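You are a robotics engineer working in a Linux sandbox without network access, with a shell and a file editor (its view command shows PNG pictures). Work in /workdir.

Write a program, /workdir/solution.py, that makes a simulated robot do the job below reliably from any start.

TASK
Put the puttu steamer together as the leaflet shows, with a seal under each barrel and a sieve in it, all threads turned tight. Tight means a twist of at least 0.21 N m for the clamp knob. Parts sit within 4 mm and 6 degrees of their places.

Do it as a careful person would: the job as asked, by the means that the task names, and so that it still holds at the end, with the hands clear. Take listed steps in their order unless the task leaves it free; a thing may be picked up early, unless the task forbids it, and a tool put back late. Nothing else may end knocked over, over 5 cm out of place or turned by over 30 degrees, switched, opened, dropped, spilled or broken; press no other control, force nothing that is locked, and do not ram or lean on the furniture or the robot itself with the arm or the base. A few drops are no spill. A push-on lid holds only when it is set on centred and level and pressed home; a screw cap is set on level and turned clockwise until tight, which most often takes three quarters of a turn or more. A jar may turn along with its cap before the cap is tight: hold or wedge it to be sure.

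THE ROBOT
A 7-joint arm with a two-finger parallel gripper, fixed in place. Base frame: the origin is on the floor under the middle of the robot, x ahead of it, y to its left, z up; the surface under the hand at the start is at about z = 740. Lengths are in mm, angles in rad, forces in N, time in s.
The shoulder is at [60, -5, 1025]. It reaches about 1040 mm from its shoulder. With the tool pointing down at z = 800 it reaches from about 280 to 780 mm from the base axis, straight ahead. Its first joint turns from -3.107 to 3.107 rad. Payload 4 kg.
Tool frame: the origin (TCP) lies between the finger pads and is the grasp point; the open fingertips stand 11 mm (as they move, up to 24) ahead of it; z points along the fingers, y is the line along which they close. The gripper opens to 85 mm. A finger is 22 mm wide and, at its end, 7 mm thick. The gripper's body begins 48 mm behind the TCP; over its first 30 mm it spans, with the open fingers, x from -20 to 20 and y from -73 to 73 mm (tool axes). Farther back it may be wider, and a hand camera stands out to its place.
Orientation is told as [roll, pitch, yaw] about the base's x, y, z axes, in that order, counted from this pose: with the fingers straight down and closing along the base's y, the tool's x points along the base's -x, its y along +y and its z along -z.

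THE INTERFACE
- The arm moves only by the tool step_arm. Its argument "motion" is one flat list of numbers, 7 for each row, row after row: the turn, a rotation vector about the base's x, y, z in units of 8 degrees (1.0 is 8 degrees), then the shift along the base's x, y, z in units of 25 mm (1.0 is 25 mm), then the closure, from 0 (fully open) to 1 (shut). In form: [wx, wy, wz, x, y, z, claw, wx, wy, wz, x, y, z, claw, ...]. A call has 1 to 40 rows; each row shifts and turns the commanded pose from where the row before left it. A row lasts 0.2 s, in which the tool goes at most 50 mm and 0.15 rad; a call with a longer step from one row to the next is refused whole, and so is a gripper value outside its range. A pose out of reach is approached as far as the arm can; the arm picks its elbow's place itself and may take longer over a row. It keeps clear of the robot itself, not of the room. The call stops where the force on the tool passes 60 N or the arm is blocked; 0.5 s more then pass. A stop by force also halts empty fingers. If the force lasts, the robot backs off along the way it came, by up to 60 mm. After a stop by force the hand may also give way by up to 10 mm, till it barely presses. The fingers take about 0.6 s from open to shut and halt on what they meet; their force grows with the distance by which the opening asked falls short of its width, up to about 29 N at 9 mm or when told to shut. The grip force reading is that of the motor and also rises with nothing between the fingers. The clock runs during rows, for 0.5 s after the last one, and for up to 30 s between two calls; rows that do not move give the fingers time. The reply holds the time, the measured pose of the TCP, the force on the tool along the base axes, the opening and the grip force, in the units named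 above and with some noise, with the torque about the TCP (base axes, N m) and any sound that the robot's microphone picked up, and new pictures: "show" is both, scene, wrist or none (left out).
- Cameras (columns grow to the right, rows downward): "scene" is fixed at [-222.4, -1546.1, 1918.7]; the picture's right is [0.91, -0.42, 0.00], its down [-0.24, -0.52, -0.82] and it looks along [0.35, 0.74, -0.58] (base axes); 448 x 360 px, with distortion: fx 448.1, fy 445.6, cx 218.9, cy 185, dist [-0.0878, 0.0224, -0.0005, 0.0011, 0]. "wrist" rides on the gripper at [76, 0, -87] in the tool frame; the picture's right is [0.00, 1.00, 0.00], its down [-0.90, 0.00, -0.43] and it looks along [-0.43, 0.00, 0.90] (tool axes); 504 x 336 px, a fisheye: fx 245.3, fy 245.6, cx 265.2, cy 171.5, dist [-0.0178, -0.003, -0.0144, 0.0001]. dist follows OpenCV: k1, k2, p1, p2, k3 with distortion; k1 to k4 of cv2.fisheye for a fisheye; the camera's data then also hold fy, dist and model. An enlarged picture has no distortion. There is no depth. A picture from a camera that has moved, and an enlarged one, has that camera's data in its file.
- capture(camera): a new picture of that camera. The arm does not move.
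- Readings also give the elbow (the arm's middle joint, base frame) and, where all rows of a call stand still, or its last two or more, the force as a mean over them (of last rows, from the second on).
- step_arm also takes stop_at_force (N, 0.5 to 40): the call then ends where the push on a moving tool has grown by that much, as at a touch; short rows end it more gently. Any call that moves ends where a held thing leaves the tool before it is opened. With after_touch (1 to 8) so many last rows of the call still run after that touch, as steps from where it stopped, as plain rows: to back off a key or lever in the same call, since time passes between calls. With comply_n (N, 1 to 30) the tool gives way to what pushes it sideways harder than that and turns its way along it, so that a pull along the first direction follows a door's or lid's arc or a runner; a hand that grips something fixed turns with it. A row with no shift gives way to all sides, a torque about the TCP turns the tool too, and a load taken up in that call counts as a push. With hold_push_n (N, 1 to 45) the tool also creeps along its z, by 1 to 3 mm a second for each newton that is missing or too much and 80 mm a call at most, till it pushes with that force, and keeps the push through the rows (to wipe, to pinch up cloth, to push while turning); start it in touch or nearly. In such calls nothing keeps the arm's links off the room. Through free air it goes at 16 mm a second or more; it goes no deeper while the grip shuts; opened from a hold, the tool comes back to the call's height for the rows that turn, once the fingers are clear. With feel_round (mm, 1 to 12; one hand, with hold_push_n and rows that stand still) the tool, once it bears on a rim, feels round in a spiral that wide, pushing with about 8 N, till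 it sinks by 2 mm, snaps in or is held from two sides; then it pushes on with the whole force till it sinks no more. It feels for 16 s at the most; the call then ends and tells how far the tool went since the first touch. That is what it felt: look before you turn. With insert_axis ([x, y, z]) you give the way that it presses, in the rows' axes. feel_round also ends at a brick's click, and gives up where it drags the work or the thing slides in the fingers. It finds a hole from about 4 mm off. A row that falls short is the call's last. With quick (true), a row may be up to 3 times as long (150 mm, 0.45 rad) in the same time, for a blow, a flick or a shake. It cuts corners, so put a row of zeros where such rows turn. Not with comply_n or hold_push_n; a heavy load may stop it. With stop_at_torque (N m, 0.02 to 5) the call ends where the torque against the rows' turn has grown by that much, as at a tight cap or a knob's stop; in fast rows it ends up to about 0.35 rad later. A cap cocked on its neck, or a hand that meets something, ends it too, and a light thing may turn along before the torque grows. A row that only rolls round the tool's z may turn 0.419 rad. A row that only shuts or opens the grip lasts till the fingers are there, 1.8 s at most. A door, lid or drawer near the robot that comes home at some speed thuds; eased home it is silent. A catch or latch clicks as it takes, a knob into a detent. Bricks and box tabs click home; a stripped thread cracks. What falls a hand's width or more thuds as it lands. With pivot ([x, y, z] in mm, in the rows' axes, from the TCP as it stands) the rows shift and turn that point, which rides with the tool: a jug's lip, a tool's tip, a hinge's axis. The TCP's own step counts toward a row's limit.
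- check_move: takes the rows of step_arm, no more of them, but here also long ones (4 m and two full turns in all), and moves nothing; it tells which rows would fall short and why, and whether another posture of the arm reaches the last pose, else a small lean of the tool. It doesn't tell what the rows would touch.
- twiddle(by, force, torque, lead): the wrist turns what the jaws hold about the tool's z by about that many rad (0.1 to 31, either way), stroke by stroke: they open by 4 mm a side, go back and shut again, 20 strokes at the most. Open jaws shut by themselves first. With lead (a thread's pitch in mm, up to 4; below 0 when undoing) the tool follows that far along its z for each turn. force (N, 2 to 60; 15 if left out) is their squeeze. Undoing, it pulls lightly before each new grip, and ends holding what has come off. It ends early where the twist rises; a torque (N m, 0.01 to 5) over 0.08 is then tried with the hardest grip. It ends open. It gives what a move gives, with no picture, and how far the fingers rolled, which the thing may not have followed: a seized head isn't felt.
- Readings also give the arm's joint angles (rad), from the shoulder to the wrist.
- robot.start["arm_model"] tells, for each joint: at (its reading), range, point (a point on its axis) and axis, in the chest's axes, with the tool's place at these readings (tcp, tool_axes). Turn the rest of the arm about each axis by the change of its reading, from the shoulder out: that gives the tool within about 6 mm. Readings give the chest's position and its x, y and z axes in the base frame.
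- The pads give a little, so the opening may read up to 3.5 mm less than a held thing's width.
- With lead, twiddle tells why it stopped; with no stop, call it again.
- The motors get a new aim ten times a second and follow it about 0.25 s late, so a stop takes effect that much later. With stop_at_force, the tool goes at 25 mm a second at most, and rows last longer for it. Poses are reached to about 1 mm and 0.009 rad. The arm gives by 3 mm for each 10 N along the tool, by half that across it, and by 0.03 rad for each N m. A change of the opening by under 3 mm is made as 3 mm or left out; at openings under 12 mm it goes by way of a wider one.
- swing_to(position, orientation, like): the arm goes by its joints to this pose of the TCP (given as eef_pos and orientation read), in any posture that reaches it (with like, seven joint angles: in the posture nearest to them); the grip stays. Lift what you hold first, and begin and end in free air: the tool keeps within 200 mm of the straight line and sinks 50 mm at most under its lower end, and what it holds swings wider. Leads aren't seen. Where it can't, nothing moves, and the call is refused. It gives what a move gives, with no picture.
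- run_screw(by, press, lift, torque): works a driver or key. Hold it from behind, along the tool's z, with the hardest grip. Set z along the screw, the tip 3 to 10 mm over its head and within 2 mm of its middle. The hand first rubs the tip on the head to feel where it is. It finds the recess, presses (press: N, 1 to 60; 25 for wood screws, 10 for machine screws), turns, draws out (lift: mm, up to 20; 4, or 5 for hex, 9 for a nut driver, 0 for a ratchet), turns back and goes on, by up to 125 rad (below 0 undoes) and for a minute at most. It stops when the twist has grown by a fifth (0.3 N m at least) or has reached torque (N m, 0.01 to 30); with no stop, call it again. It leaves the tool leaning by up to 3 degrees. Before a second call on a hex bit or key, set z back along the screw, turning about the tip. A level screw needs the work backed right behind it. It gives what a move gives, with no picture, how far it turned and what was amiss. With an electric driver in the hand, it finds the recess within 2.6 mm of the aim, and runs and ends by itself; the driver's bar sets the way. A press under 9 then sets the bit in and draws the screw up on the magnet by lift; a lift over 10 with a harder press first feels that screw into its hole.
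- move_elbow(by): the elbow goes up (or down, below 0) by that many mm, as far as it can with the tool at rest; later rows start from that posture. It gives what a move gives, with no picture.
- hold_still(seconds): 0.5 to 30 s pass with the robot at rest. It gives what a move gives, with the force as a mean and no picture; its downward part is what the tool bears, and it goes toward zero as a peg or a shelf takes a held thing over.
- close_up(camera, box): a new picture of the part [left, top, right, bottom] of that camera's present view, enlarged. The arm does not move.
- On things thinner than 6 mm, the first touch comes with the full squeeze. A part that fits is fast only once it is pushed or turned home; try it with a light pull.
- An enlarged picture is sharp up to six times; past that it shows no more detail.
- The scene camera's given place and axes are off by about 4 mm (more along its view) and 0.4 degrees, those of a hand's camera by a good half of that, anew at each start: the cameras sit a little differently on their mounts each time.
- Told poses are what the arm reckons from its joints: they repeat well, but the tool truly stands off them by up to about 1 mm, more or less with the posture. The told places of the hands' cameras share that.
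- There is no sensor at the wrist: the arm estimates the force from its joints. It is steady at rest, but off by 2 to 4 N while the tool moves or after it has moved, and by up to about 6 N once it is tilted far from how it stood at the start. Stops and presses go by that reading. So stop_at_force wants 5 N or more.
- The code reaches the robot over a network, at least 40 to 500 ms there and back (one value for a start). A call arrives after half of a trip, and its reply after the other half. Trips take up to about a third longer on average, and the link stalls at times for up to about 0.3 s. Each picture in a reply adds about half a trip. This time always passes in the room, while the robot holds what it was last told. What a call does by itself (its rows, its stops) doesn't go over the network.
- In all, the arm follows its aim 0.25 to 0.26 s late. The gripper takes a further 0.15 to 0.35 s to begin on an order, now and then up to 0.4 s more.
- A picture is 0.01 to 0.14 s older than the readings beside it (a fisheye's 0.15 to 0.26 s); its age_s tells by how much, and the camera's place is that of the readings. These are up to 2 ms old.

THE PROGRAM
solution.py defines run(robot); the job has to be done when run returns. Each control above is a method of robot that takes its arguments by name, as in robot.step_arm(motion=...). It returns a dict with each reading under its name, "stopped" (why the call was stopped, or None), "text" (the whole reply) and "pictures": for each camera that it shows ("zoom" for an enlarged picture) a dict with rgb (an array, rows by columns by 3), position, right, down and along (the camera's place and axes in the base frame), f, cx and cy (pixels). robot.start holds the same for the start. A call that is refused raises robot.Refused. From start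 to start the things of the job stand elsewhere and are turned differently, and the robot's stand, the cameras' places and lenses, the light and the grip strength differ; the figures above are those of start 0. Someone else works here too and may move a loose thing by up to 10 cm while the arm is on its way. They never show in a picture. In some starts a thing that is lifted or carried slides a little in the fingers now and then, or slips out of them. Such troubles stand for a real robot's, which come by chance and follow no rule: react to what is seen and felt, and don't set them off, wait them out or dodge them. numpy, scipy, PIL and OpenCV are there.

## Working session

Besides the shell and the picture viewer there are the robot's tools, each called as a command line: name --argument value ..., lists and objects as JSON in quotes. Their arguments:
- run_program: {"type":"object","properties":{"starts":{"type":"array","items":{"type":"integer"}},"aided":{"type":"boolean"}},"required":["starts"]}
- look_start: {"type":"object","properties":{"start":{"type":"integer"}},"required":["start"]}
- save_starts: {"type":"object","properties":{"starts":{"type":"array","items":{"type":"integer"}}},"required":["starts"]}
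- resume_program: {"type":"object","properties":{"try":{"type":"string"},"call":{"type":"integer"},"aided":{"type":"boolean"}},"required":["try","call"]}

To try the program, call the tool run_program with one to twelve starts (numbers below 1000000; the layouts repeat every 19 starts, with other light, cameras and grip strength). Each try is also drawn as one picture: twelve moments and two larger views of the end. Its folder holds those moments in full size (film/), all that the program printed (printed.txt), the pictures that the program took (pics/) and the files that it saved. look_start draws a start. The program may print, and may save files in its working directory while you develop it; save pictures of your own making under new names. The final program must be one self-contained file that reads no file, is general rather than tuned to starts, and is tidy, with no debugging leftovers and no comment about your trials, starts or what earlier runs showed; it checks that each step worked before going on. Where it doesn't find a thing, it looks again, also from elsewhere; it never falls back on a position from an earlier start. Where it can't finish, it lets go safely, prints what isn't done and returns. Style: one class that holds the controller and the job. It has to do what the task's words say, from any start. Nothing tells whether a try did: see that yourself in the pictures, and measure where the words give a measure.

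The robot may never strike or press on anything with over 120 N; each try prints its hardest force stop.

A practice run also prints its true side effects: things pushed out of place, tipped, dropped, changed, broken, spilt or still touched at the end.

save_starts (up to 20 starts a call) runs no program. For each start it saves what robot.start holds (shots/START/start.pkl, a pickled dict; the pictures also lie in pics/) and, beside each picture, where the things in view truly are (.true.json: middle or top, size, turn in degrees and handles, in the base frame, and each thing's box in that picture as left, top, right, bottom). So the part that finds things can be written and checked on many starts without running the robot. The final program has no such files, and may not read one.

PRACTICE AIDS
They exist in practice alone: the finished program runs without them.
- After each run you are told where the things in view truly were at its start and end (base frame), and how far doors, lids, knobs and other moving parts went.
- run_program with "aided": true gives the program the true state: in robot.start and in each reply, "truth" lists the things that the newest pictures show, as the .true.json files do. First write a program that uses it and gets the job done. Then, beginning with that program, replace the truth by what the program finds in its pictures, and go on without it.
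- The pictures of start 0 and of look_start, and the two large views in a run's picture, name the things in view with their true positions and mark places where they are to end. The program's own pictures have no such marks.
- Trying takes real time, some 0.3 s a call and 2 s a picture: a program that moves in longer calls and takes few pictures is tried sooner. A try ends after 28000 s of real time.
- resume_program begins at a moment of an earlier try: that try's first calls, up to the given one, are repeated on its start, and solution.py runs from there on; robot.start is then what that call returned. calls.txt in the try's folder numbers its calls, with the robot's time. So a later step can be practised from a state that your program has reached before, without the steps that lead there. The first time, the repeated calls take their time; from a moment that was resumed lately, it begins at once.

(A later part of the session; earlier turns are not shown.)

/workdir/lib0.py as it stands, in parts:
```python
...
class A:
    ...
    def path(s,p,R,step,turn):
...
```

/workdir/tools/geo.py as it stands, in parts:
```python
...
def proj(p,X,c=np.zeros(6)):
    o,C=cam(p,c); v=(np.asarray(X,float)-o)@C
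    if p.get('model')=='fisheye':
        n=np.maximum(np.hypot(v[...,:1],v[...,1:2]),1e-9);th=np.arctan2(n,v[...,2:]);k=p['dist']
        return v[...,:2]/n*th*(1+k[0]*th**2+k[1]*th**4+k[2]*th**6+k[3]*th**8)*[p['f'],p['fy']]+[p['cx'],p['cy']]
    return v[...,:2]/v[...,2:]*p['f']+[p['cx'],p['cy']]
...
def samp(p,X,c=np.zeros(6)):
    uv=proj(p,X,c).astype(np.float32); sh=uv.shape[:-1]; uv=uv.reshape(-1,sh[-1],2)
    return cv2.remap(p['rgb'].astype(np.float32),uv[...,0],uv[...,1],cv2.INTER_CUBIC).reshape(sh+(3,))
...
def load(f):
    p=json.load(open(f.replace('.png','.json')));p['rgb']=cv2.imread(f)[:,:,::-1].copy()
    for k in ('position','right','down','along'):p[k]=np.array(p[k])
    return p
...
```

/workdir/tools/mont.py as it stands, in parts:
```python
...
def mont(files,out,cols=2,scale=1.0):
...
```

run_program --starts '[0,1,2,3,6,9,10,11,12,15,17,18]' --aided true

```text
start 0: the program ran to its end; ended at 38 s after 21 calls; force stops 0; side effects: none; picture: runs/017_start0/film.png
truly, at the start (base frame, mm): boiler gasket middle [477.0, -374.0, 744.0], turned -85.0 degrees; nozzle deck middle [493.0, 147.0, 755.0], turned -92.0 degrees; vent weight middle [398.0, 292.0, 756.0], turned 91.0 degrees; nozzle seal middle [254.0, 10.0, 744.0], turned 114.0 degrees; puttu barrel middle [646.0, 410.0, 808.0], turned -137.0 degrees; barrel sieve middle [276.0, -597.0, 792.0], turned -146.0 degrees; barrel lid middle [406.0, -570.0, 756.0], turned 168.0 degrees; nozzle seal middle [503.0, 334.0, 744.0], turned 52.0 degrees; puttu barrel middle [354.0, 355.0, 808.0], turned 47.0 degrees; barrel sieve middle [664.0, -484.0, 792.0], turned -1.0 degrees; barrel lid middle [251.0, -240.0, 756.0], turned 65.0 degrees; nozzle seal middle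 [288.0, 151.0, 744.0], turned 31.0 degrees; puttu barrel middle [614.0, 314.0, 808.0], turned -88.0 degrees; barrel sieve middle [350.0, -718.0, 792.0], turned -7.0 degrees; barrel lid middle [578.0, -632.0, 756.0], turned -31.0 degrees; clamp knob middle [614.0, -100.0, 751.0], turned 140.0 degrees
truly, at the end (base frame, mm): boiler gasket middle [477.0, -374.0, 744.0], turned -85.0 degrees; nozzle deck middle [493.0, 147.0, 755.0], turned -92.0 degrees; vent weight middle [398.0, 292.0, 756.0], turned 91.0 degrees; nozzle seal middle [254.0, 10.0, 744.0], turned 114.0 degrees; puttu barrel middle [646.0, 410.0, 808.0], turned -137.0 degrees; barrel sieve middle [276.0, -597.0, 792.0], turned -146.0 degrees; barrel lid middle [406.0, -570.0, 756.0], turned 168.0 degrees; nozzle seal middle [503.0, 334.0, 744.0], turned 52.0 degrees; puttu barrel middle [354.0, 355.0, 808.0], turned 47.0 degrees; barrel sieve middle [664.0, -484.0, 792.0], turned -1.0 degrees; barrel lid middle [251.0, -240.0, 756.0], turned 65.0 degrees; nozzle seal middle [288.0, 151.0, 744.0], turned 31.0 degrees; puttu barrel middle [614.0, 314.0, 808.0], turned -88.0 degrees; barrel sieve middle [350.0, -718.0, 792.0], turned -7.0 degrees; barrel lid middle [578.0, -632.0, 756.0], turned -31.0 degrees; clamp knob middle [614.0, -100.0, 751.0], turned 140.0 degrees

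start 1: the program ran to its end; ended at 33 s after 21 calls; force stops 0; side effects: none; picture: runs/017_start1/film.png
truly, at the start (base frame, mm): boiler gasket middle [653.0, -386.0, 744.0], turned -94.0 degrees; nozzle deck middle [576.0, 155.0, 755.0], turned -90.0 degrees; vent weight middle [346.0, -12.0, 756.0], turned 92.0 degrees; nozzle seal middle [410.0, 64.0, 744.0], turned -76.0 degrees; puttu barrel middle [434.0, 352.0, 808.0], turned -34.0 degrees; barrel sieve middle [359.0, -559.0, 792.0], turned 108.0 degrees; barrel lid middle [484.0, -690.0, 756.0], turned -139.0 degrees; nozzle seal middle [394.0, 180.0, 744.0], turned -98.0 degrees; puttu barrel middle [821.0, 240.0, 808.0], turned -49.0 degrees; barrel sieve middle [545.0, -568.0, 792.0], turned 115.0 degrees; barrel lid middle [459.0, -493.0, 756.0], turned -69.0 degrees; nozzle seal middle [394.0, 261.0, 744.0], turned -96.0 degrees; puttu barrel middle [493.0, 439.0, 808.0], turned 6.0 degrees; barrel sieve middle [697.0, -573.0, 792.0], turned 155.0 degrees; barrel lid middle [349.0, -664.0, 756.0], turned 110.0 degrees; clamp knob middle [385.0, -294.0, 751.0], turned 73.0 degrees
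truly, at the end (base frame, mm): boiler gasket middle [653.0, -386.0, 744.0], turned -94.0 degrees; nozzle deck middle [576.0, 155.0, 755.0], turned -90.0 degrees; vent weight middle [346.0, -12.0, 756.0], turned 92.0 degrees; nozzle seal middle [410.0, 64.0, 744.0], turned -76.0 degrees; puttu barrel middle [434.0, 352.0, 808.0], turned -34.0 degrees; barrel sieve middle [359.0, -559.0, 792.0], turned 108.0 degrees; barrel lid middle [484.0, -690.0, 756.0], turned -139.0 degrees; nozzle seal middle [394.0, 180.0, 744.0], turned -98.0 degrees; puttu barrel middle [821.0, 240.0, 808.0], turned -49.0 degrees; barrel sieve middle [545.0, -568.0, 792.0], turned 115.0 degrees; barrel lid middle [459.0, -493.0, 756.0], turned -69.0 degrees; nozzle seal middle [394.0, 261.0, 744.0], turned -96.0 degrees; puttu barrel middle [493.0, 439.0, 808.0], turned 6.0 degrees; barrel sieve middle [697.0, -573.0, 792.0], turned 155.0 degrees; barrel lid middle [349.0, -664.0, 756.0], turned 110.0 degrees; clamp knob middle [385.0, -294.0, 751.0], turned 73.0 degrees

start 2: the program ran to its end; ended at 38 s after 21 calls; force stops 0; side effects: none; picture: runs/017_start2/film.png
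truly, at the start (base frame, mm): boiler gasket middle [140.0, -604.0, 744.0], turned -134.0 degrees; nozzle deck middle [520.0, -185.0, 755.0], turned -135.0 degrees; vent weight middle [510.0, -378.0, 756.0], turned -10.0 degrees; nozzle seal middle [220.0, -182.0, 744.0], turned -156.0 degrees; puttu barrel middle [742.0, -275.0, 808.0], turned 22.0 degrees; barrel sieve middle [-90.0, -651.0, 792.0], turned -169.0 degrees; barrel lid middle [-31.0, -563.0, 756.0], turned -132.0 degrees; nozzle seal middle [321.0, -139.0, 744.0], turned -173.0 degrees; puttu barrel middle [683.0, -39.0, 808.0], turned -143.0 degrees; barrel sieve middle [74.0, -443.0, 792.0], turned -5.0 degrees; barrel lid middle [120.0, -819.0, 756.0], turned -12.0 degrees; nozzle seal middle [530.0, 56.0, 744.0], turned -60.0 degrees; puttu barrel middle [648.0, -382.0, 808.0], turned 37.0 degrees; barrel sieve middle [238.0, -758.0, 792.0], turned -60.0 degrees; barrel lid middle [-56.0, -771.0, 756.0], turned -76.0 degrees; clamp knob middle [-116.0, -533.0, 751.0], turned 173.0 degrees
truly, at the end (base frame, mm): boiler gasket middle [140.0, -604.0, 744.0], turned -134.0 degrees; nozzle deck middle [520.0, -185.0, 755.0], turned -135.0 degrees; vent weight middle [510.0, -378.0, 756.0], turned -10.0 degrees; nozzle seal middle [220.0, -182.0, 744.0], turned -156.0 degrees; puttu barrel middle [742.0, -275.0, 808.0], turned 22.0 degrees; barrel sieve middle [-90.0, -651.0, 792.0], turned -169.0 degrees; barrel lid middle [-31.0, -563.0, 756.0], turned -132.0 degrees; nozzle seal middle [321.0, -139.0, 744.0], turned -173.0 degrees; puttu barrel middle [683.0, -39.0, 808.0], turned -143.0 degrees; barrel sieve middle [74.0, -443.0, 792.0], turned -5.0 degrees; barrel lid middle [120.0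, -819.0, 756.0], turned -12.0 degrees; nozzle seal middle [530.0, 56.0, 744.0], turned -60.0 degrees; puttu barrel middle [648.0, -382.0, 808.0], turned 37.0 degrees; barrel sieve middle [238.0, -758.0, 792.0], turned -60.0 degrees; barrel lid middle [-56.0, -771.0, 756.0], turned -76.0 degrees; clamp knob middle [-116.0, -533.0, 751.0], turned 173.0 degrees

start 3: the program ran to its end; ended at 30 s after 21 calls; force stops 0; side effects: none; picture: runs/017_start3/film.png
truly, at the start (base frame, mm): boiler gasket middle [174.0, -608.0, 744.0], turned 133.0 degrees; nozzle deck middle [714.0, -258.0, 755.0], turned 137.0 degrees; vent weight middle [258.0, -298.0, 756.0], turned -141.0 degrees; nozzle seal middle [364.0, -149.0, 744.0], turned 74.0 degrees; puttu barrel middle [525.0, -72.0, 808.0], turned 174.0 degrees; barrel sieve middle [14.0, -691.0, 792.0], turned -32.0 degrees; barrel lid middle [103.0, -469.0, 756.0], turned -125.0 degrees; nozzle seal middle [595.0, 13.0, 744.0], turned 30.0 degrees; puttu barrel middle [815.0, -36.0, 808.0], turned -108.0 degrees; barrel sieve middle [141.0, -875.0, 792.0], turned 89.0 degrees; barrel lid middle [-159.0, -699.0, 756.0], turned 58.0 degrees; nozzle seal middle [469.0, -210.0, 744.0], turned 22.0 degrees; puttu barrel middle [686.0, 57.0, 808.0], turned 53.0 degrees; barrel sieve middle [324.0, -842.0, 792.0], turned 7.0 degrees; barrel lid middle [-75.0, -653.0, 756.0], turned 21.0 degrees; clamp knob middle [29.0, -563.0, 751.0], turned -138.0 degrees
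truly, at the end (base frame, mm): boiler gasket middle [174.0, -608.0, 744.0], turned 133.0 degrees; nozzle deck middle [714.0, -258.0, 755.0], turned 137.0 degrees; vent weight middle [258.0, -298.0, 756.0], turned -141.0 degrees; nozzle seal middle [364.0, -149.0, 744.0], turned 74.0 degrees; puttu barrel middle [525.0, -72.0, 808.0], turned 174.0 degrees; barrel sieve middle [14.0, -691.0, 792.0], turned -32.0 degrees; barrel lid middle [103.0, -469.0, 756.0], turned -125.0 degrees; nozzle seal middle [595.0, 13.0, 744.0], turned 30.0 degrees; puttu barrel middle [815.0, -36.0, 808.0], turned -108.0 degrees; barrel sieve middle [141.0, -875.0, 792.0], turned 89.0 degrees; barrel lid middle [-159.0, -699.0, 756.0], turned 58.0 degrees; nozzle seal middle [469.0, -210.0, 744.0], turned 22.0 degrees; puttu barrel middle [686.0, 57.0, 808.0], turned 53.0 degrees; barrel sieve middle [324.0, -842.0, 792.0], turned 7.0 degrees; barrel lid middle [-75.0, -653.0, 756.0], turned 21.0 degrees; clamp knob middle [29.0, -563.0, 751.0], turned -138.0 degrees

start 6: the program ran to its end; ended at 30 s after 21 calls; force stops 0; side effects: none; picture: runs/017_start6/film.png
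truly, at the start (base frame, mm): boiler gasket middle [75.0, -812.0, 744.0], turned -150.0 degrees; nozzle deck middle [514.0, -225.0, 755.0], turned -135.0 degrees; vent weight middle [385.0, -5.0, 756.0], turned -88.0 degrees; nozzle seal middle [593.0, -9.0, 744.0], turned 130.0 degrees; puttu barrel middle [691.0, 50.0, 808.0], turned 152.0 degrees; barrel sieve middle [-129.0, -622.0, 792.0], turned 166.0 degrees; barrel lid middle [73.0, -461.0, 756.0], turned 175.0 degrees; nozzle seal middle [388.0, -115.0, 744.0], turned -156.0 degrees; puttu barrel middle [634.0, -115.0, 808.0], turned -8.0 degrees; barrel sieve middle [-43.0, -479.0, 792.0], turned 111.0 degrees; barrel lid middle [-206.0, -693.0, 756.0], turned 22.0 degrees; nozzle seal middle [452.0, -31.0, 744.0], turned -121.0 degrees; puttu barrel middle [755.0, -62.0, 808.0], turned 82.0 degrees; barrel sieve middle [283.0, -667.0, 792.0], turned -6.0 degrees; barrel lid middle [-85.0, -710.0, 756.0], turned -77.0 degrees; clamp knob middle [135.0, -520.0, 751.0], turned 110.0 degrees
truly, at the end (base frame, mm): boiler gasket middle [75.0, -812.0, 744.0], turned -150.0 degrees; nozzle deck middle [514.0, -225.0, 755.0], turned -135.0 degrees; vent weight middle [385.0, -5.0, 756.0], turned -88.0 degrees; nozzle seal middle [593.0, -9.0, 744.0], turned 130.0 degrees; puttu barrel middle [691.0, 50.0, 808.0], turned 152.0 degrees; barrel sieve middle [-129.0, -622.0, 792.0], turned 166.0 degrees; barrel lid middle [73.0, -461.0, 756.0], turned 175.0 degrees; nozzle seal middle [388.0, -115.0, 744.0], turned -156.0 degrees; puttu barrel middle [634.0, -115.0, 808.0], turned -8.0 degrees; barrel sieve middle [-43.0, -479.0, 792.0], turned 111.0 degrees; barrel lid middle [-206.0, -693.0, 756.0],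 turned 22.0 degrees; nozzle seal middle [452.0, -31.0, 744.0], turned -121.0 degrees; puttu barrel middle [755.0, -62.0, 808.0], turned 82.0 degrees; barrel sieve middle [283.0, -667.0, 792.0], turned -6.0 degrees; barrel lid middle [-85.0, -710.0, 756.0], turned -77.0 degrees; clamp knob middle [135.0, -520.0, 751.0], turned 110.0 degrees

start 9: the program ran to its end; ended at 35 s after 21 calls; force stops 0; side effects: none; picture: runs/017_start9/film.png
truly, at the start (base frame, mm): boiler gasket middle [456.0, -381.0, 744.0], turned 5.0 degrees; nozzle deck middle [476.0, 155.0, 755.0], turned -90.0 degrees; vent weight middle [267.0, -236.0, 756.0], turned -1.0 degrees; nozzle seal middle [267.0, 79.0, 744.0], turned 177.0 degrees; puttu barrel middle [610.0, 347.0, 808.0], turned 88.0 degrees; barrel sieve middle [497.0, -582.0, 792.0], turned 28.0 degrees; barrel lid middle [241.0, -402.0, 756.0], turned 6.0 degrees; nozzle seal middle [403.0, 448.0, 744.0], turned 94.0 degrees; puttu barrel middle [669.0, 193.0, 808.0], turned -150.0 degrees; barrel sieve middle [582.0, -646.0, 792.0], turned -87.0 degrees; barrel lid middle [283.0, -562.0, 756.0], turned 18.0 degrees; nozzle seal middle [375.0, 348.0, 744.0], turned 108.0 degrees; puttu barrel middle [657.0, 98.0, 808.0], turned 104.0 degrees; barrel sieve middle [378.0, -545.0, 792.0], turned -1.0 degrees; barrel lid middle [266.0, -709.0, 756.0], turned -159.0 degrees; clamp knob middle [284.0, -171.0, 751.0], turned -157.0 degrees
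truly, at the end (base frame, mm): boiler gasket middle [456.0, -381.0, 744.0], turned 5.0 degrees; nozzle deck middle [476.0, 155.0, 755.0], turned -90.0 degrees; vent weight middle [267.0, -236.0, 756.0], turned -1.0 degrees; nozzle seal middle [267.0, 79.0, 744.0], turned 177.0 degrees; puttu barrel middle [610.0, 347.0, 808.0], turned 88.0 degrees; barrel sieve middle [497.0, -582.0, 792.0], turned 28.0 degrees; barrel lid middle [241.0, -402.0, 756.0], turned 6.0 degrees; nozzle seal middle [403.0, 448.0, 744.0], turned 94.0 degrees; puttu barrel middle [669.0, 193.0, 808.0], turned -150.0 degrees; barrel sieve middle [582.0, -646.0, 792.0], turned -87.0 degrees; barrel lid middle [283.0, -562.0, 756.0], turned 18.0 degrees; nozzle seal middle [375.0, 348.0, 744.0], turned 108.0 degrees; puttu barrel middle [657.0, 98.0, 808.0], turned 104.0 degrees; barrel sieve middle [378.0, -545.0, 792.0], turned -1.0 degrees; barrel lid middle [266.0, -709.0, 756.0], turned -159.0 degrees; clamp knob middle [284.0, -171.0, 751.0], turned -157.0 degrees

start 10: the program ran to its end; ended at 30 s after 21 calls; force stops 0; side effects: none; picture: runs/017_start10/film.png
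truly, at the start (base frame, mm): boiler gasket middle [490.0, -371.0, 744.0], turned -94.0 degrees; nozzle deck middle [465.0, 158.0, 755.0], turned -89.0 degrees; vent weight middle [222.0, -229.0, 756.0], turned 80.0 degrees; nozzle seal middle [289.0, 67.0, 744.0], turned -17.0 degrees; puttu barrel middle [667.0, 352.0, 808.0], turned -179.0 degrees; barrel sieve middle [741.0, -438.0, 792.0], turned -82.0 degrees; barrel lid middle [334.0, -440.0, 756.0], turned 148.0 degrees; nozzle seal middle [267.0, 191.0, 744.0], turned -14.0 degrees; puttu barrel middle [399.0, 361.0, 808.0], turned 84.0 degrees; barrel sieve middle [654.0, -628.0, 792.0], turned 135.0 degrees; barrel lid middle [259.0, -648.0, 756.0], turned -20.0 degrees; nozzle seal middle [273.0, 316.0, 744.0], turned 13.0 degrees; puttu barrel middle [632.0, -20.0, 808.0], turned 122.0 degrees; barrel sieve middle [541.0, -561.0, 792.0], turned 54.0 degrees; barrel lid middle [378.0, -629.0, 756.0], turned -14.0 degrees; clamp knob middle [306.0, -541.0, 751.0], turned -67.0 degrees
truly, at the end (base frame, mm): boiler gasket middle [490.0, -371.0, 744.0], turned -94.0 degrees; nozzle deck middle [465.0, 158.0, 755.0], turned -89.0 degrees; vent weight middle [222.0, -229.0, 756.0], turned 80.0 degrees; nozzle seal middle [289.0, 67.0, 744.0], turned -17.0 degrees; puttu barrel middle [667.0, 352.0, 808.0], turned -179.0 degrees; barrel sieve middle [741.0, -438.0, 792.0], turned -82.0 degrees; barrel lid middle [334.0, -440.0, 756.0], turned 148.0 degrees; nozzle seal middle [267.0, 191.0, 744.0], turned -14.0 degrees; puttu barrel middle [399.0, 361.0, 808.0], turned 84.0 degrees; barrel sieve middle [654.0, -628.0, 792.0], turned 135.0 degrees; barrel lid middle [259.0, -648.0, 756.0], turned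 -20.0 degrees; nozzle seal middle [273.0, 316.0, 744.0], turned 13.0 degrees; puttu barrel middle [632.0, -20.0, 808.0], turned 122.0 degrees; barrel sieve middle [541.0, -561.0, 792.0], turned 54.0 degrees; barrel lid middle [378.0, -629.0, 756.0], turned -14.0 degrees; clamp knob middle [306.0, -541.0, 751.0], turned -67.0 degrees

start 11: the program ran to its end; ended at 37 s after 21 calls; force stops 0; side effects: none; picture: runs/017_start11/film.png
truly, at the start (base frame, mm): boiler gasket middle [683.0, -392.0, 744.0], turned 74.0 degrees; nozzle deck middle [476.0, 205.0, 755.0], turned -90.0 degrees; vent weight middle [325.0, -282.0, 756.0], turned 29.0 degrees; nozzle seal middle [304.0, 146.0, 744.0], turned 148.0 degrees; puttu barrel middle [389.0, 486.0, 808.0], turned -103.0 degrees; barrel sieve middle [294.0, -552.0, 792.0], turned 178.0 degrees; barrel lid middle [245.0, -365.0, 756.0], turned 62.0 degrees; nozzle seal middle [361.0, 386.0, 744.0], turned 34.0 degrees; puttu barrel middle [686.0, 380.0, 808.0], turned 109.0 degrees; barrel sieve middle [409.0, -459.0, 792.0], turned -42.0 degrees; barrel lid middle [475.0, -601.0, 756.0], turned 70.0 degrees; nozzle seal middle [292.0, 267.0, 744.0], turned 149.0 degrees; puttu barrel middle [480.0, 382.0, 808.0], turned 3.0 degrees; barrel sieve middle [486.0, -494.0, 792.0], turned 12.0 degrees; barrel lid middle [412.0, -333.0, 756.0], turned 93.0 degrees; clamp knob middle [325.0, -334.0, 751.0], turned 125.0 degrees
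truly, at the end (base frame, mm): boiler gasket middle [683.0, -392.0, 744.0], turned 74.0 degrees; nozzle deck middle [476.0, 205.0, 755.0], turned -90.0 degrees; vent weight middle [325.0, -282.0, 756.0], turned 29.0 degrees; nozzle seal middle [304.0, 146.0, 744.0], turned 148.0 degrees; puttu barrel middle [389.0, 486.0, 808.0], turned -103.0 degrees; barrel sieve middle [294.0, -552.0, 792.0], turned 178.0 degrees; barrel lid middle [245.0, -365.0, 756.0], turned 62.0 degrees; nozzle seal middle [361.0, 386.0, 744.0], turned 34.0 degrees; puttu barrel middle [686.0, 380.0, 808.0], turned 109.0 degrees; barrel sieve middle [409.0, -459.0, 792.0], turned -42.0 degrees; barrel lid middle [475.0, -601.0, 756.0], turned 70.0 degrees; nozzle seal middle [292.0, 267.0, 744.0], turned 149.0 degrees; puttu barrel middle [480.0, 382.0, 808.0], turned 3.0 degrees; barrel sieve middle [486.0, -494.0, 792.0], turned 12.0 degrees; barrel lid middle [412.0, -333.0, 756.0], turned 93.0 degrees; clamp knob middle [325.0, -334.0, 751.0], turned 125.0 degrees

start 12: the program ran to its end; ended at 30 s after 21 calls; force stops 0; side effects: none; picture: runs/017_start12/film.png
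truly, at the start (base frame, mm): boiler gasket middle [181.0, -604.0, 744.0], turned -145.0 degrees; nozzle deck middle [642.0, -230.0, 755.0], turned -135.0 degrees; vent weight middle [453.0, -165.0, 756.0], turned 15.0 degrees; nozzle seal middle [511.0, -123.0, 744.0], turned -65.0 degrees; puttu barrel middle [623.0, 76.0, 808.0], turned -127.0 degrees; barrel sieve middle [75.0, -849.0, 792.0], turned -128.0 degrees; barrel lid middle [53.0, -495.0, 756.0], turned -165.0 degrees; nozzle seal middle [392.0, -101.0, 744.0], turned 47.0 degrees; puttu barrel middle [726.0, 49.0, 808.0], turned -155.0 degrees; barrel sieve middle [170.0, -840.0, 792.0], turned 16.0 degrees; barrel lid middle [-62.0, -551.0, 756.0], turned -79.0 degrees; nozzle seal middle [576.0, -37.0, 744.0], turned 96.0 degrees; puttu barrel middle [877.0, -174.0, 808.0], turned -108.0 degrees; barrel sieve middle [-27.0, -631.0, 792.0], turned -36.0 degrees; barrel lid middle [7.0, -726.0, 756.0], turned -67.0 degrees; clamp knob middle [110.0, -382.0, 751.0], turned 111.0 degrees
truly, at the end (base frame, mm): boiler gasket middle [181.0, -604.0, 744.0], turned -145.0 degrees; nozzle deck middle [642.0, -230.0, 755.0], turned -135.0 degrees; vent weight middle [453.0, -165.0, 756.0], turned 15.0 degrees; nozzle seal middle [511.0, -123.0, 744.0], turned -65.0 degrees; puttu barrel middle [623.0, 76.0, 808.0], turned -127.0 degrees; barrel sieve middle [75.0, -849.0, 792.0], turned -128.0 degrees; barrel lid middle [53.0, -495.0, 756.0], turned -165.0 degrees; nozzle seal middle [392.0, -101.0, 744.0], turned 47.0 degrees; puttu barrel middle [726.0, 49.0, 808.0], turned -155.0 degrees; barrel sieve middle [170.0, -840.0, 792.0], turned 16.0 degrees; barrel lid middle [-62.0, -551.0, 756.0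], turned -79.0 degrees; nozzle seal middle [576.0, -37.0, 744.0], turned 96.0 degrees; puttu barrel middle [877.0, -174.0, 808.0], turned -108.0 degrees; barrel sieve middle [-27.0, -631.0, 792.0], turned -36.0 degrees; barrel lid middle [7.0, -726.0, 756.0], turned -67.0 degrees; clamp knob middle [110.0, -382.0, 751.0], turned 111.0 degrees

start 15: the program ran to its end; ended at 32 s after 21 calls; force stops 0; side effects: none; picture: runs/017_start15/film.png
truly, at the start (base frame, mm): boiler gasket middle [242.0, -625.0, 744.0], turned -138.0 degrees; nozzle deck middle [623.0, -263.0, 755.0], turned -135.0 degrees; vent weight middle [299.0, -280.0, 756.0], turned -30.0 degrees; nozzle seal middle [468.0, -183.0, 744.0], turned -18.0 degrees; puttu barrel middle [743.0, 17.0, 808.0], turned -65.0 degrees; barrel sieve middle [158.0, -821.0, 792.0], turned -145.0 degrees; barrel lid middle [31.0, -657.0, 756.0], turned -156.0 degrees; nozzle seal middle [526.0, -86.0, 744.0], turned 79.0 degrees; puttu barrel middle [688.0, -94.0, 808.0], turned 160.0 degrees; barrel sieve middle [13.0, -814.0, 792.0], turned -99.0 degrees; barrel lid middle [-27.0, -580.0, 756.0], turned -141.0 degrees; nozzle seal middle [609.0, 29.0, 744.0], turned 29.0 degrees; puttu barrel middle [870.0, -198.0, 808.0], turned 55.0 degrees; barrel sieve middle [331.0, -743.0, 792.0], turned -91.0 degrees; barrel lid middle [-129.0, -652.0, 756.0], turned 102.0 degrees; clamp knob middle [190.0, -368.0, 751.0], turned 127.0 degrees
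truly, at the end (base frame, mm): boiler gasket middle [242.0, -625.0, 744.0], turned -138.0 degrees; nozzle deck middle [623.0, -263.0, 755.0], turned -135.0 degrees; vent weight middle [299.0, -280.0, 756.0], turned -30.0 degrees; nozzle seal middle [468.0, -183.0, 744.0], turned -18.0 degrees; puttu barrel middle [743.0, 17.0, 808.0], turned -65.0 degrees; barrel sieve middle [158.0, -821.0, 792.0], turned -145.0 degrees; barrel lid middle [31.0, -657.0, 756.0], turned -156.0 degrees; nozzle seal middle [526.0, -86.0, 744.0], turned 79.0 degrees; puttu barrel middle [688.0, -94.0, 808.0], turned 160.0 degrees; barrel sieve middle [13.0, -814.0, 792.0], turned -99.0 degrees; barrel lid middle [-27.0, -580.0, 756.0], turned -141.0 degrees; nozzle seal middle [609.0, 29.0, 744.0], turned 29.0 degrees; puttu barrel middle [870.0, -198.0, 808.0], turned 55.0 degrees; barrel sieve middle [331.0, -743.0, 792.0], turned -91.0 degrees; barrel lid middle [-129.0, -652.0, 756.0], turned 102.0 degrees; clamp knob middle [190.0, -368.0, 751.0], turned 127.0 degrees

start 17: the program ran to its end; ended at 29 s after 21 calls; force stops 0; side effects: none; picture: runs/017_start17/film.png
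truly, at the start (base frame, mm): boiler gasket middle [534.0, -453.0, 744.0], turned -87.0 degrees; nozzle deck middle [583.0, 100.0, 755.0], turned -91.0 degrees; vent weight middle [345.0, -112.0, 756.0], turned 158.0 degrees; nozzle seal middle [303.0, 19.0, 744.0], turned 73.0 degrees; puttu barrel middle [427.0, 365.0, 808.0], turned -38.0 degrees; barrel sieve middle [707.0, -552.0, 792.0], turned -158.0 degrees; barrel lid middle [340.0, -373.0, 756.0], turned 2.0 degrees; nozzle seal middle [417.0, 62.0, 744.0], turned -97.0 degrees; puttu barrel middle [416.0, 251.0, 808.0], turned -121.0 degrees; barrel sieve middle [571.0, -753.0, 792.0], turned 72.0 degrees; barrel lid middle [463.0, -712.0, 756.0], turned -175.0 degrees; nozzle seal middle [311.0, 210.0, 744.0], turned -87.0 degrees; puttu barrel middle [648.0, 286.0, 808.0], turned -27.0 degrees; barrel sieve middle [529.0, -594.0, 792.0], turned 85.0 degrees; barrel lid middle [361.0, -744.0, 756.0], turned 140.0 degrees; clamp knob middle [295.0, -290.0, 751.0], turned 110.0 degrees
truly, at the end (base frame, mm): boiler gasket middle [534.0, -453.0, 744.0], turned -87.0 degrees; nozzle deck middle [583.0, 100.0, 755.0], turned -91.0 degrees; vent weight middle [345.0, -112.0, 756.0], turned 158.0 degrees; nozzle seal middle [303.0, 19.0, 744.0], turned 73.0 degrees; puttu barrel middle [427.0, 365.0, 808.0], turned -38.0 degrees; barrel sieve middle [707.0, -552.0, 792.0], turned -158.0 degrees; barrel lid middle [340.0, -373.0, 756.0], turned 2.0 degrees; nozzle seal middle [417.0, 62.0, 744.0], turned -97.0 degrees; puttu barrel middle [416.0, 251.0, 808.0], turned -121.0 degrees; barrel sieve middle [571.0, -753.0, 792.0], turned 72.0 degrees; barrel lid middle [463.0, -712.0, 756.0], turned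 -175.0 degrees; nozzle seal middle [311.0, 210.0, 744.0], turned -87.0 degrees; puttu barrel middle [648.0, 286.0, 808.0], turned -27.0 degrees; barrel sieve middle [529.0, -594.0, 792.0], turned 85.0 degrees; barrel lid middle [361.0, -744.0, 756.0], turned 140.0 degrees; clamp knob middle [295.0, -290.0, 751.0], turned 110.0 degrees

start 18: the program ran to its end; ended at 35 s after 21 calls; force stops 0; side effects: none; picture: runs/017_start18/film.png
truly, at the start (base frame, mm): boiler gasket middle [533.0, -428.0, 744.0], turned -86.0 degrees; nozzle deck middle [475.0, 118.0, 755.0], turned -75.0 degrees; vent weight middle [259.0, 162.0, 756.0], turned -171.0 degrees; nozzle seal middle [289.0, 59.0, 744.0], turned -95.0 degrees; puttu barrel middle [380.0, 357.0, 808.0], turned 52.0 degrees; barrel sieve middle [554.0, -595.0, 792.0], turned 114.0 degrees; barrel lid middle [339.0, -385.0, 756.0], turned 30.0 degrees; nozzle seal middle [267.0, -43.0, 744.0], turned 14.0 degrees; puttu barrel middle [472.0, 373.0, 808.0], turned 139.0 degrees; barrel sieve middle [240.0, -619.0, 792.0], turned -167.0 degrees; barrel lid middle [454.0, -692.0, 756.0], turned 75.0 degrees; nozzle seal middle [255.0, 288.0, 744.0], turned 40.0 degrees; puttu barrel middle [695.0, 231.0, 808.0], turned 125.0 degrees; barrel sieve middle [731.0, -565.0, 792.0], turned 42.0 degrees; barrel lid middle [295.0, -762.0, 756.0], turned -85.0 degrees; clamp knob middle [257.0, -455.0, 751.0], turned -144.0 degrees
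truly, at the end (base frame, mm): boiler gasket middle [533.0, -428.0, 744.0], turned -86.0 degrees; nozzle deck middle [475.0, 118.0, 755.0], turned -75.0 degrees; vent weight middle [259.0, 162.0, 756.0], turned -171.0 degrees; nozzle seal middle [289.0, 59.0, 744.0], turned -95.0 degrees; puttu barrel middle [380.0, 357.0, 808.0], turned 52.0 degrees; barrel sieve middle [554.0, -595.0, 792.0], turned 114.0 degrees; barrel lid middle [339.0, -385.0, 756.0], turned 30.0 degrees; nozzle seal middle [267.0, -43.0, 744.0], turned 14.0 degrees; puttu barrel middle [472.0, 373.0, 808.0], turned 139.0 degrees; barrel sieve middle [240.0, -619.0, 792.0], turned -167.0 degrees; barrel lid middle [454.0, -692.0, 756.0], turned 75.0 degrees; nozzle seal middle [255.0, 288.0, 744.0], turned 40.0 degrees; puttu barrel middle [695.0, 231.0, 808.0], turned 125.0 degrees; barrel sieve middle [731.0, -565.0, 792.0], turned 42.0 degrees; barrel lid middle [295.0, -762.0, 756.0], turned -85.0 degrees; clamp knob middle [257.0, -455.0, 751.0], turned -144.0 degrees
```

```bash
cd /workdir; python3 - <<'E'
import pickle,sys,numpy as np,cv2
sys.path.insert(0,'tools'); from mont import mont
S=pickle.load(open('runs/017_start2/survey.pkl','rb'))
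mont([p['rgb'][:,:,::-1].copy() for p in S],'v/a.png',4,1)
for p in S: print(p['q'],p['age_s'],[t['name'] for t in p['truth'] if 'knob' in t['name'] or t['name']=='boiler'])
print(set(t['name'] for p in S for t in p['truth']))
E
```

```text
[-0.159 -0.291 -0.644  1.922 -0.342  1.044  0.394] 0.229 ['clamp knob']
[ 0.368  0.469 -0.838  1.293  0.485  1.103 -0.33 ] 0.22 ['clamp knob']
[-0.087  0.438 -0.703  1.292  0.389  1.086 -0.264] 0.248 ['clamp knob']
[-0.522  0.407 -0.543  1.295  0.288  1.065 -0.197] 0.22 ['clamp knob']
[-0.967  0.386 -0.41   1.302  0.209  1.047 -0.148] 0.224 ['clamp knob']
[-1.37   0.367 -0.227  1.304  0.12   1.042 -0.087] 0.242 ['clamp knob']
[-1.765  0.356 -0.024  1.307  0.009  1.038 -0.003] 0.247 ['clamp knob']
[-1.765 -0.223 -0.077  1.941 -0.031  0.979  0.037] 0.251 ['clamp knob']
[-1.429 -0.239 -0.403  1.927 -0.183  1.002  0.208] 0.222 ['clamp knob']
[-0.873 -0.267 -0.552  1.927 -0.272  1.019  0.312] 0.236 ['clamp knob']
{'nozzle seal', 'boiler gasket', 'barrel sieve', 'clamp knob', 'puttu barrel', 'nozzle deck', 'vent weight', 'barrel lid'}
```

View /workdir/v/a.png

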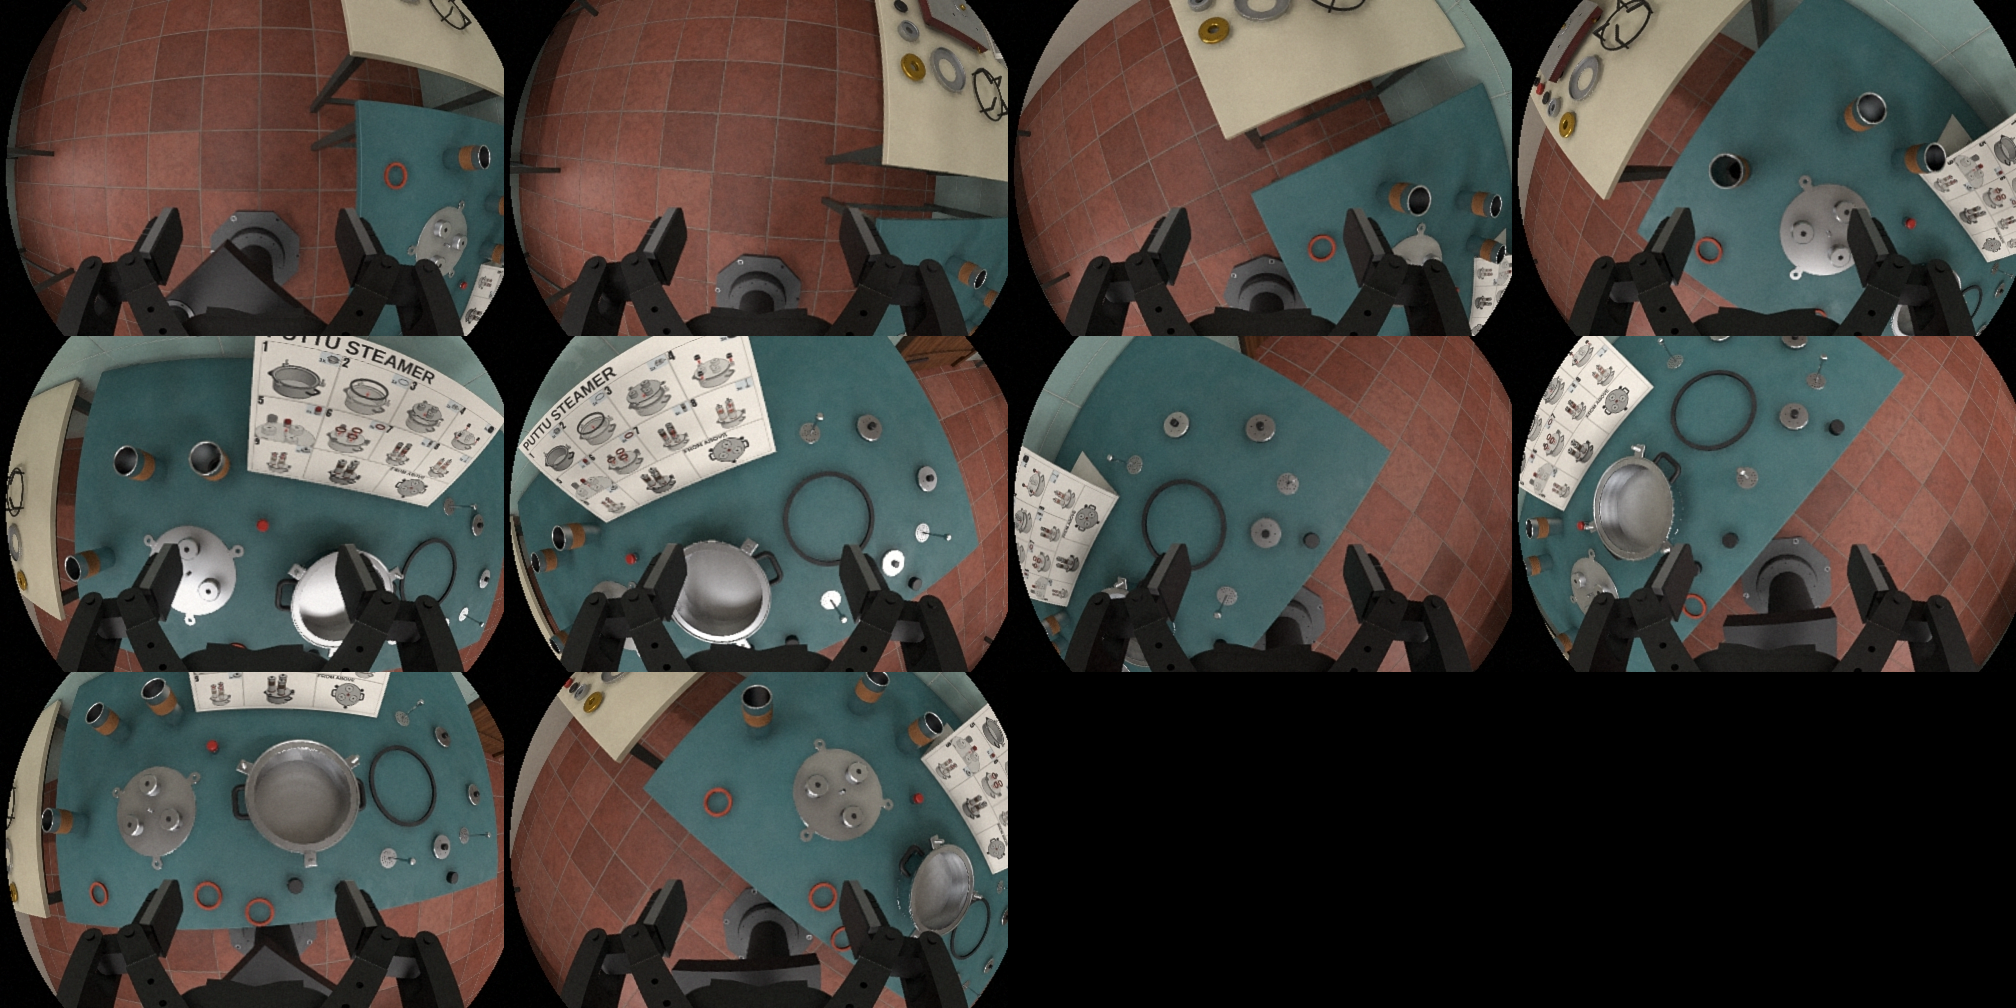

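```bash
cd /workdir; cat > tools/det0.py <<'E'
import pickle,sys,numpy as np,cv2,glob
sys.path.insert(0,'/workdir/tools'); from mont import mont
import geo
def feats(rgb):
    I=cv2.GaussianBlur(rgb.astype(np.float32),(0,0),.7)
    return I
ims=[]
for k in [0,1,2,3,6,9,10,11,12,15,17,18]:
    S=pickle.load(open(f'runs/017_start{k}/survey.pkl','rb'))
    mx=np.max([feats(p['rgb']).max(2) for p in S],0)
    p=S[9]; I=feats(p['rgb']); c=np.log((I[...,0]+5)/(I[...,1]+5))
    t=c<-.35
    T=np.median(I[t],0)
    # colours at truth
    out={}
    for th in {(t['name'],tuple(t['centre'])):t for p in S for t in p['truth']}.values():
        n=th['name']; r,z={'nozzle seal':(25,8),'boiler gasket':(90,8),'barrel sieve':(13,3),'clamp knob':(7,21),'puttu barrel':(0,60),'nozzle deck':(85,4),'vent weight':(3,30),'barrel lid':(19,15)}[n]
        c0=np.array(th['centre'][:2])
        if n=='nozzle deck': c0=c0+13*np.array([np.cos(np.radians(th['yaw']-90)),np.sin(np.radians(th['yaw']-90))])*0
        a=np.linspace(0,6.28,24); X=np.stack([c0[0]+r*np.cos(a),c0[1]+r*np.sin(a),740+z+0*a],-1)
        for p in S:
            uv=geo.proj(p,X)
            if (uv[:,1]>5).all() and (uv[:,1]<200).all() and (abs(uv[:,0]-p['cx'])<200).all():
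                out.setdefault(n,[]).append(np.median(geo.samp(p,X[None])[0],0))
    print(k,'table',T.round(),'c',round(float(np.median(c[t])),2), 'fingers',np.median(I[290:300,100:110].reshape(-1,3),0).round())
    for n in ('clamp knob','boiler gasket','barrel lid','barrel sieve','nozzle seal','vent weight','puttu barrel'):
        v=np.array(out[n]); cc=np.log((v[:,0]+5)/(v[:,1]+5)); print('    %-14s'%n,'G/T %.2f %.2f %.2f'%tuple(np.percentile(v[:,1]/T[1],[0,50,100])),' c %.2f %.2f %.2f'%tuple(np.percentile(cc,[0,50,100])),' b/g %.2f'%np.median(np.log((v[:,2]+5)/(v[:,1]+5)))) if k in(0,9,10,15,17) else None
    ims.append(p['rgb'][:,:,::-1].copy() if k not in (2,3,6,12,15) else S[8]['rgb'][:,:,::-1].copy())
mont(ims,'v/a.png',4,1)
E
python3 tools/det0.py
```

```text
0 table [56. 88. 88.] c -0.41 fingers [16. 16. 15.]
    clamp knob     G/T 0.44 0.46 0.49  c -0.09 -0.01 0.00  b/g -0.05
    boiler gasket  G/T 0.58 0.61 0.64  c -0.15 -0.10 -0.06  b/g -0.01
    barrel lid     G/T 1.05 1.17 2.75  c -0.01 0.01 0.03  b/g -0.06
    barrel sieve   G/T 0.92 1.15 2.74  c -0.09 -0.01 0.02  b/g -0.05
    nozzle seal    G/T 0.70 0.76 0.82  c 0.55 0.60 0.64  b/g -0.23
    vent weight    G/T 0.48 0.48 0.48  c 1.17 1.17 1.17  b/g -0.16
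    puttu barrel   G/T 0.07 0.55 0.94  c -0.34 0.01 0.38  b/g -0.16
1 table [49. 74. 71.] c -0.38 fingers [27. 26. 25.]Traceback (most recent call last):
  File "/workdir/tools/det0.py", line 27, in <module>
    v=np.array(out[n]); cc=np.log((v[:,0]+5)/(v[:,1]+5)); print('    %-14s'%n,'G/T %.2f %.2f %.2f'%tuple(np.percentile(v[:,1]/T[1],[0,50,100])),' c %.2f %.2f %.2f'%tuple(np.percentile(cc,[0,50,100])),' b/g %.2f'%np.median(np.log((v[:,2]+5)/(v[:,1]+5)))) if k in(0,9,10,15,17) else None
               ~~~^^^
KeyError: 'vent weight'
```

View /workdir/v/a.png

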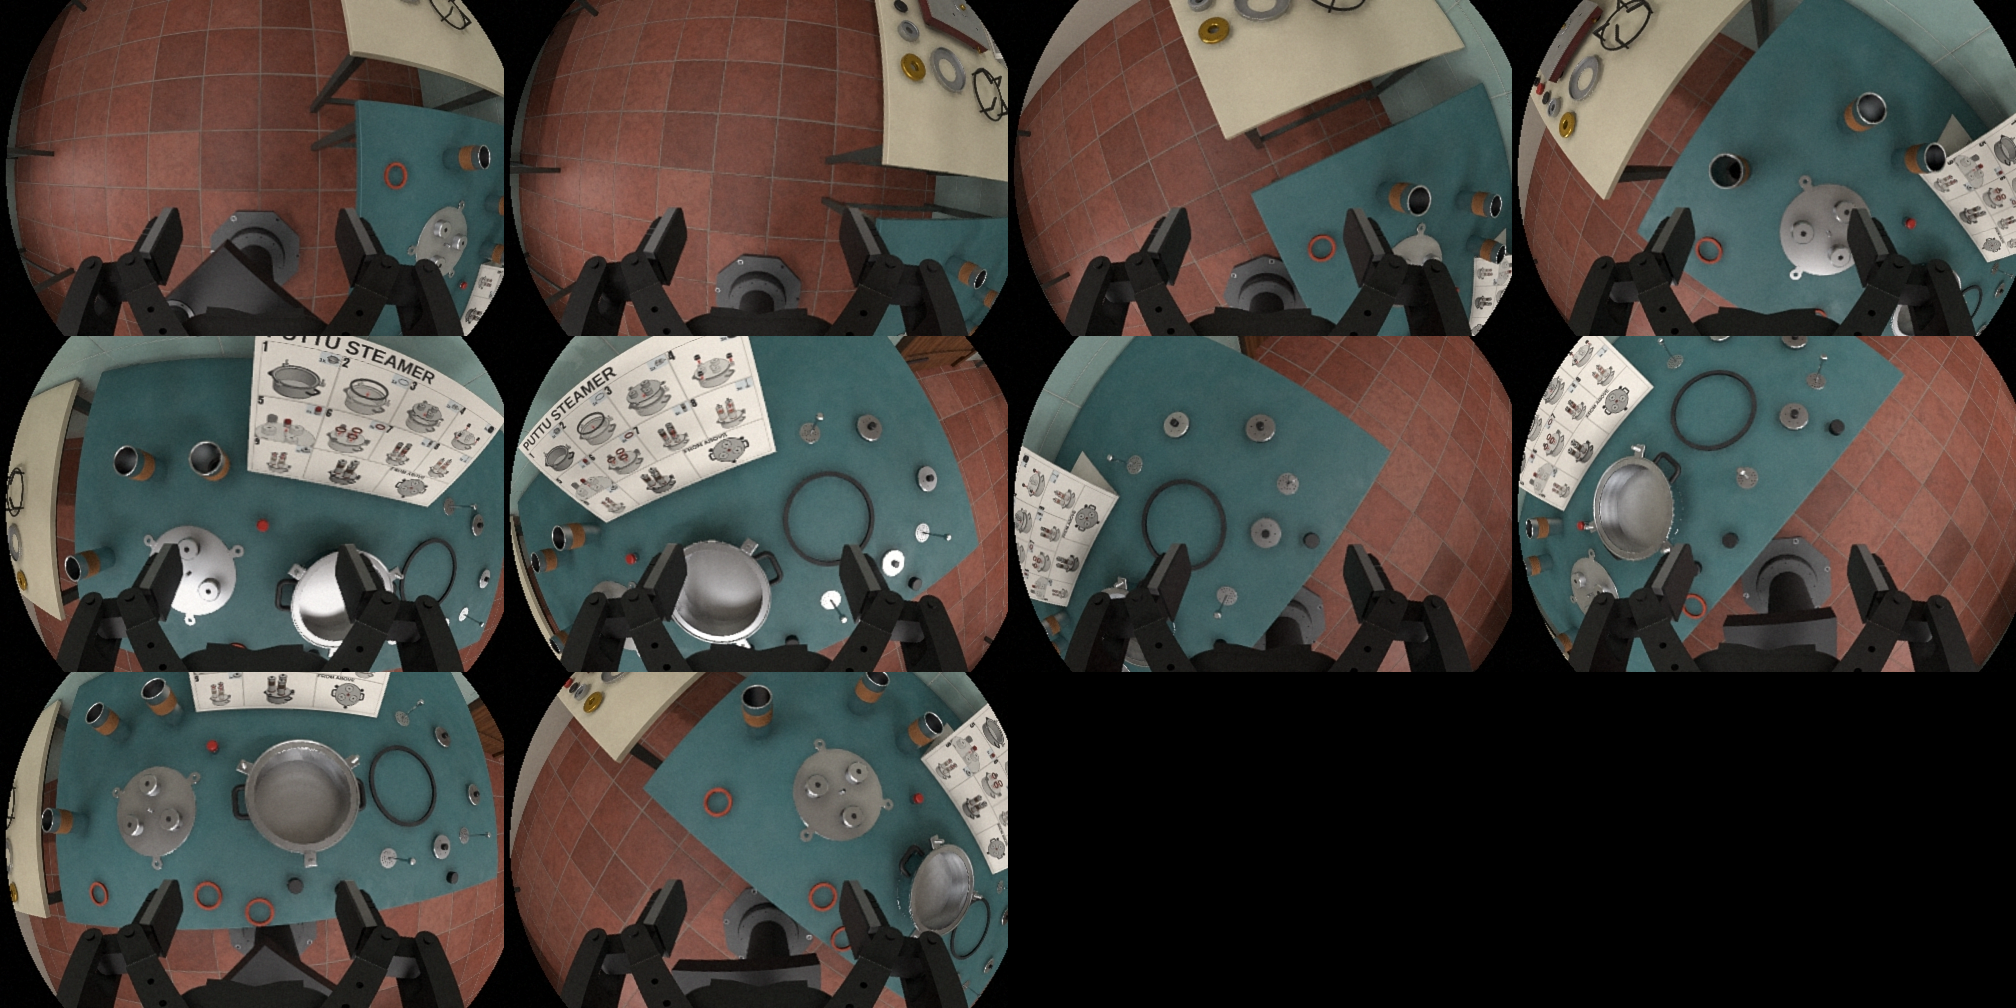

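```bash
cd /workdir; sed -i 's/t=c<-.35/t=c<-.2/; s/v=np.array(out\[n\])/v=np.array(out.get(n,[[1,1,1]]))/' tools/det0.py; python3 tools/det0.py
```

```text
0 table [60. 92. 91.] c -0.38 fingers [16. 16. 15.]
    clamp knob     G/T 0.43 0.44 0.47  c -0.09 -0.01 0.00  b/g -0.05
    boiler gasket  G/T 0.56 0.59 0.61  c -0.15 -0.10 -0.06  b/g -0.01
    barrel lid     G/T 1.01 1.12 2.64  c -0.01 0.01 0.03  b/g -0.06
    barrel sieve   G/T 0.88 1.10 2.63  c -0.09 -0.01 0.02  b/g -0.05
    nozzle seal    G/T 0.68 0.73 0.79  c 0.55 0.60 0.64  b/g -0.23
    vent weight    G/T 0.46 0.46 0.46  c 1.17 1.17 1.17  b/g -0.16
    puttu barrel   G/T 0.07 0.52 0.90  c -0.34 0.01 0.38  b/g -0.16
1 table [53. 78. 75.] c -0.36 fingers [27. 26. 25.]
2 table [61. 90. 91.] c -0.36 fingers [39. 38. 37.]
3 table [59. 88. 84.] c -0.36 fingers [33. 32. 30.]
6 table [61. 97. 99.] c -0.42 fingers [30. 31. 30.]
9 table [56. 83. 79.] c -0.36 fingers [16. 15. 12.]
    clamp knob     G/T 0.01 0.01 0.01  c 0.00 0.00 0.00  b/g 0.00
    boiler gasket  G/T 0.53 0.53 0.53  c -0.05 -0.04 -0.03  b/g -0.05
    barrel lid     G/T 0.95 1.45 2.57  c -0.00 0.02 0.10  b/g -0.06
    barrel sieve   G/T 1.00 1.18 2.68  c -0.02 0.03 0.06  b/g -0.11
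    nozzle seal    G/T 0.79 0.89 0.98  c 0.65 0.68 0.71  b/g -0.29
    vent weight    G/T 0.01 0.01 0.01  c 0.00 0.00 0.00  b/g 0.00
    puttu barrel   G/T 0.09 0.64 0.88  c -0.20 0.35 0.42  b/g -0.48
10 table [ 73. 103.  96.] c -0.31 fingers [26. 23. 20.]
    clamp knob     G/T 0.39 0.45 0.47  c 0.04 0.06 0.06  b/g -0.09
    boiler gasket  G/T 0.59 0.60 0.61  c -0.12 -0.12 -0.11  b/g -0.08
    barrel lid     G/T 0.76 1.06 1.79  c 0.02 0.06 0.09  b/g -0.11
    barrel sieve   G/T 0.79 0.96 1.15  c -0.07 0.01 0.05  b/g -0.12
    nozzle seal    G/T 0.85 0.85 0.85  c 0.69 0.69 0.69  b/g -0.25
    vent weight    G/T 0.01 0.01 0.01  c 0.00 0.00 0.00  b/g 0.00
    puttu barrel   G/T 0.11 0.68 0.91  c -0.11 0.33 0.45  b/g -0.39
11 table [ 85. 120. 118.] c -0.33 fingers [42. 40. 38.]
12 table [ 66. 107. 112.] c -0.44 fingers [38. 40. 41.]
15 table [ 76. 121. 127.] c -0.44 fingers [48. 49. 50.]
    clamp knob     G/T 0.42 0.44 0.61  c -0.04 -0.04 -0.03  b/g 0.03
    boiler gasket  G/T 0.50 0.50 0.51  c -0.13 -0.12 -0.12  b/g 0.04
    barrel lid     G/T 0.83 1.02 2.06  c -0.05 -0.01 -0.00  b/g 0.00
    barrel sieve   G/T 0.70 1.11 1.22  c -0.06 -0.04 -0.02  b/g -0.03
    nozzle seal    G/T 0.79 0.80 0.84  c 0.44 0.52 0.58  b/g -0.15
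    vent weight    G/T 0.56 0.56 0.56  c 1.00 1.00 1.00  b/g -0.06
    puttu barrel   G/T 0.03 0.60 0.95  c -0.12 0.21 0.36  b/g -0.22
17 table [57. 83. 84.] c -0.37 fingers [9. 9. 8.]
    clamp knob     G/T 0.45 0.45 0.45  c -0.02 -0.02 -0.02  b/g 0.02
    boiler gasket  G/T 0.46 0.49 0.53  c -0.11 -0.07 -0.02  b/g 0.01
    barrel lid     G/T 0.65 1.07 2.80  c -0.05 -0.00 0.07  b/g -0.04
    barrel sieve   G/T 0.85 1.01 2.25  c -0.08 -0.03 -0.01  b/g -0.02
    nozzle seal    G/T 0.83 0.83 0.83  c 0.54 0.54 0.54  b/g -0.16
    vent weight    G/T 0.01 0.01 0.01  c 0.00 0.00 0.00  b/g 0.00
    puttu barrel   G/T 0.05 1.06 1.61  c 0.02 0.38 0.45  b/g -0.43
18 table [ 71. 109. 110.] c -0.39 fingers [20. 20. 19.]
```

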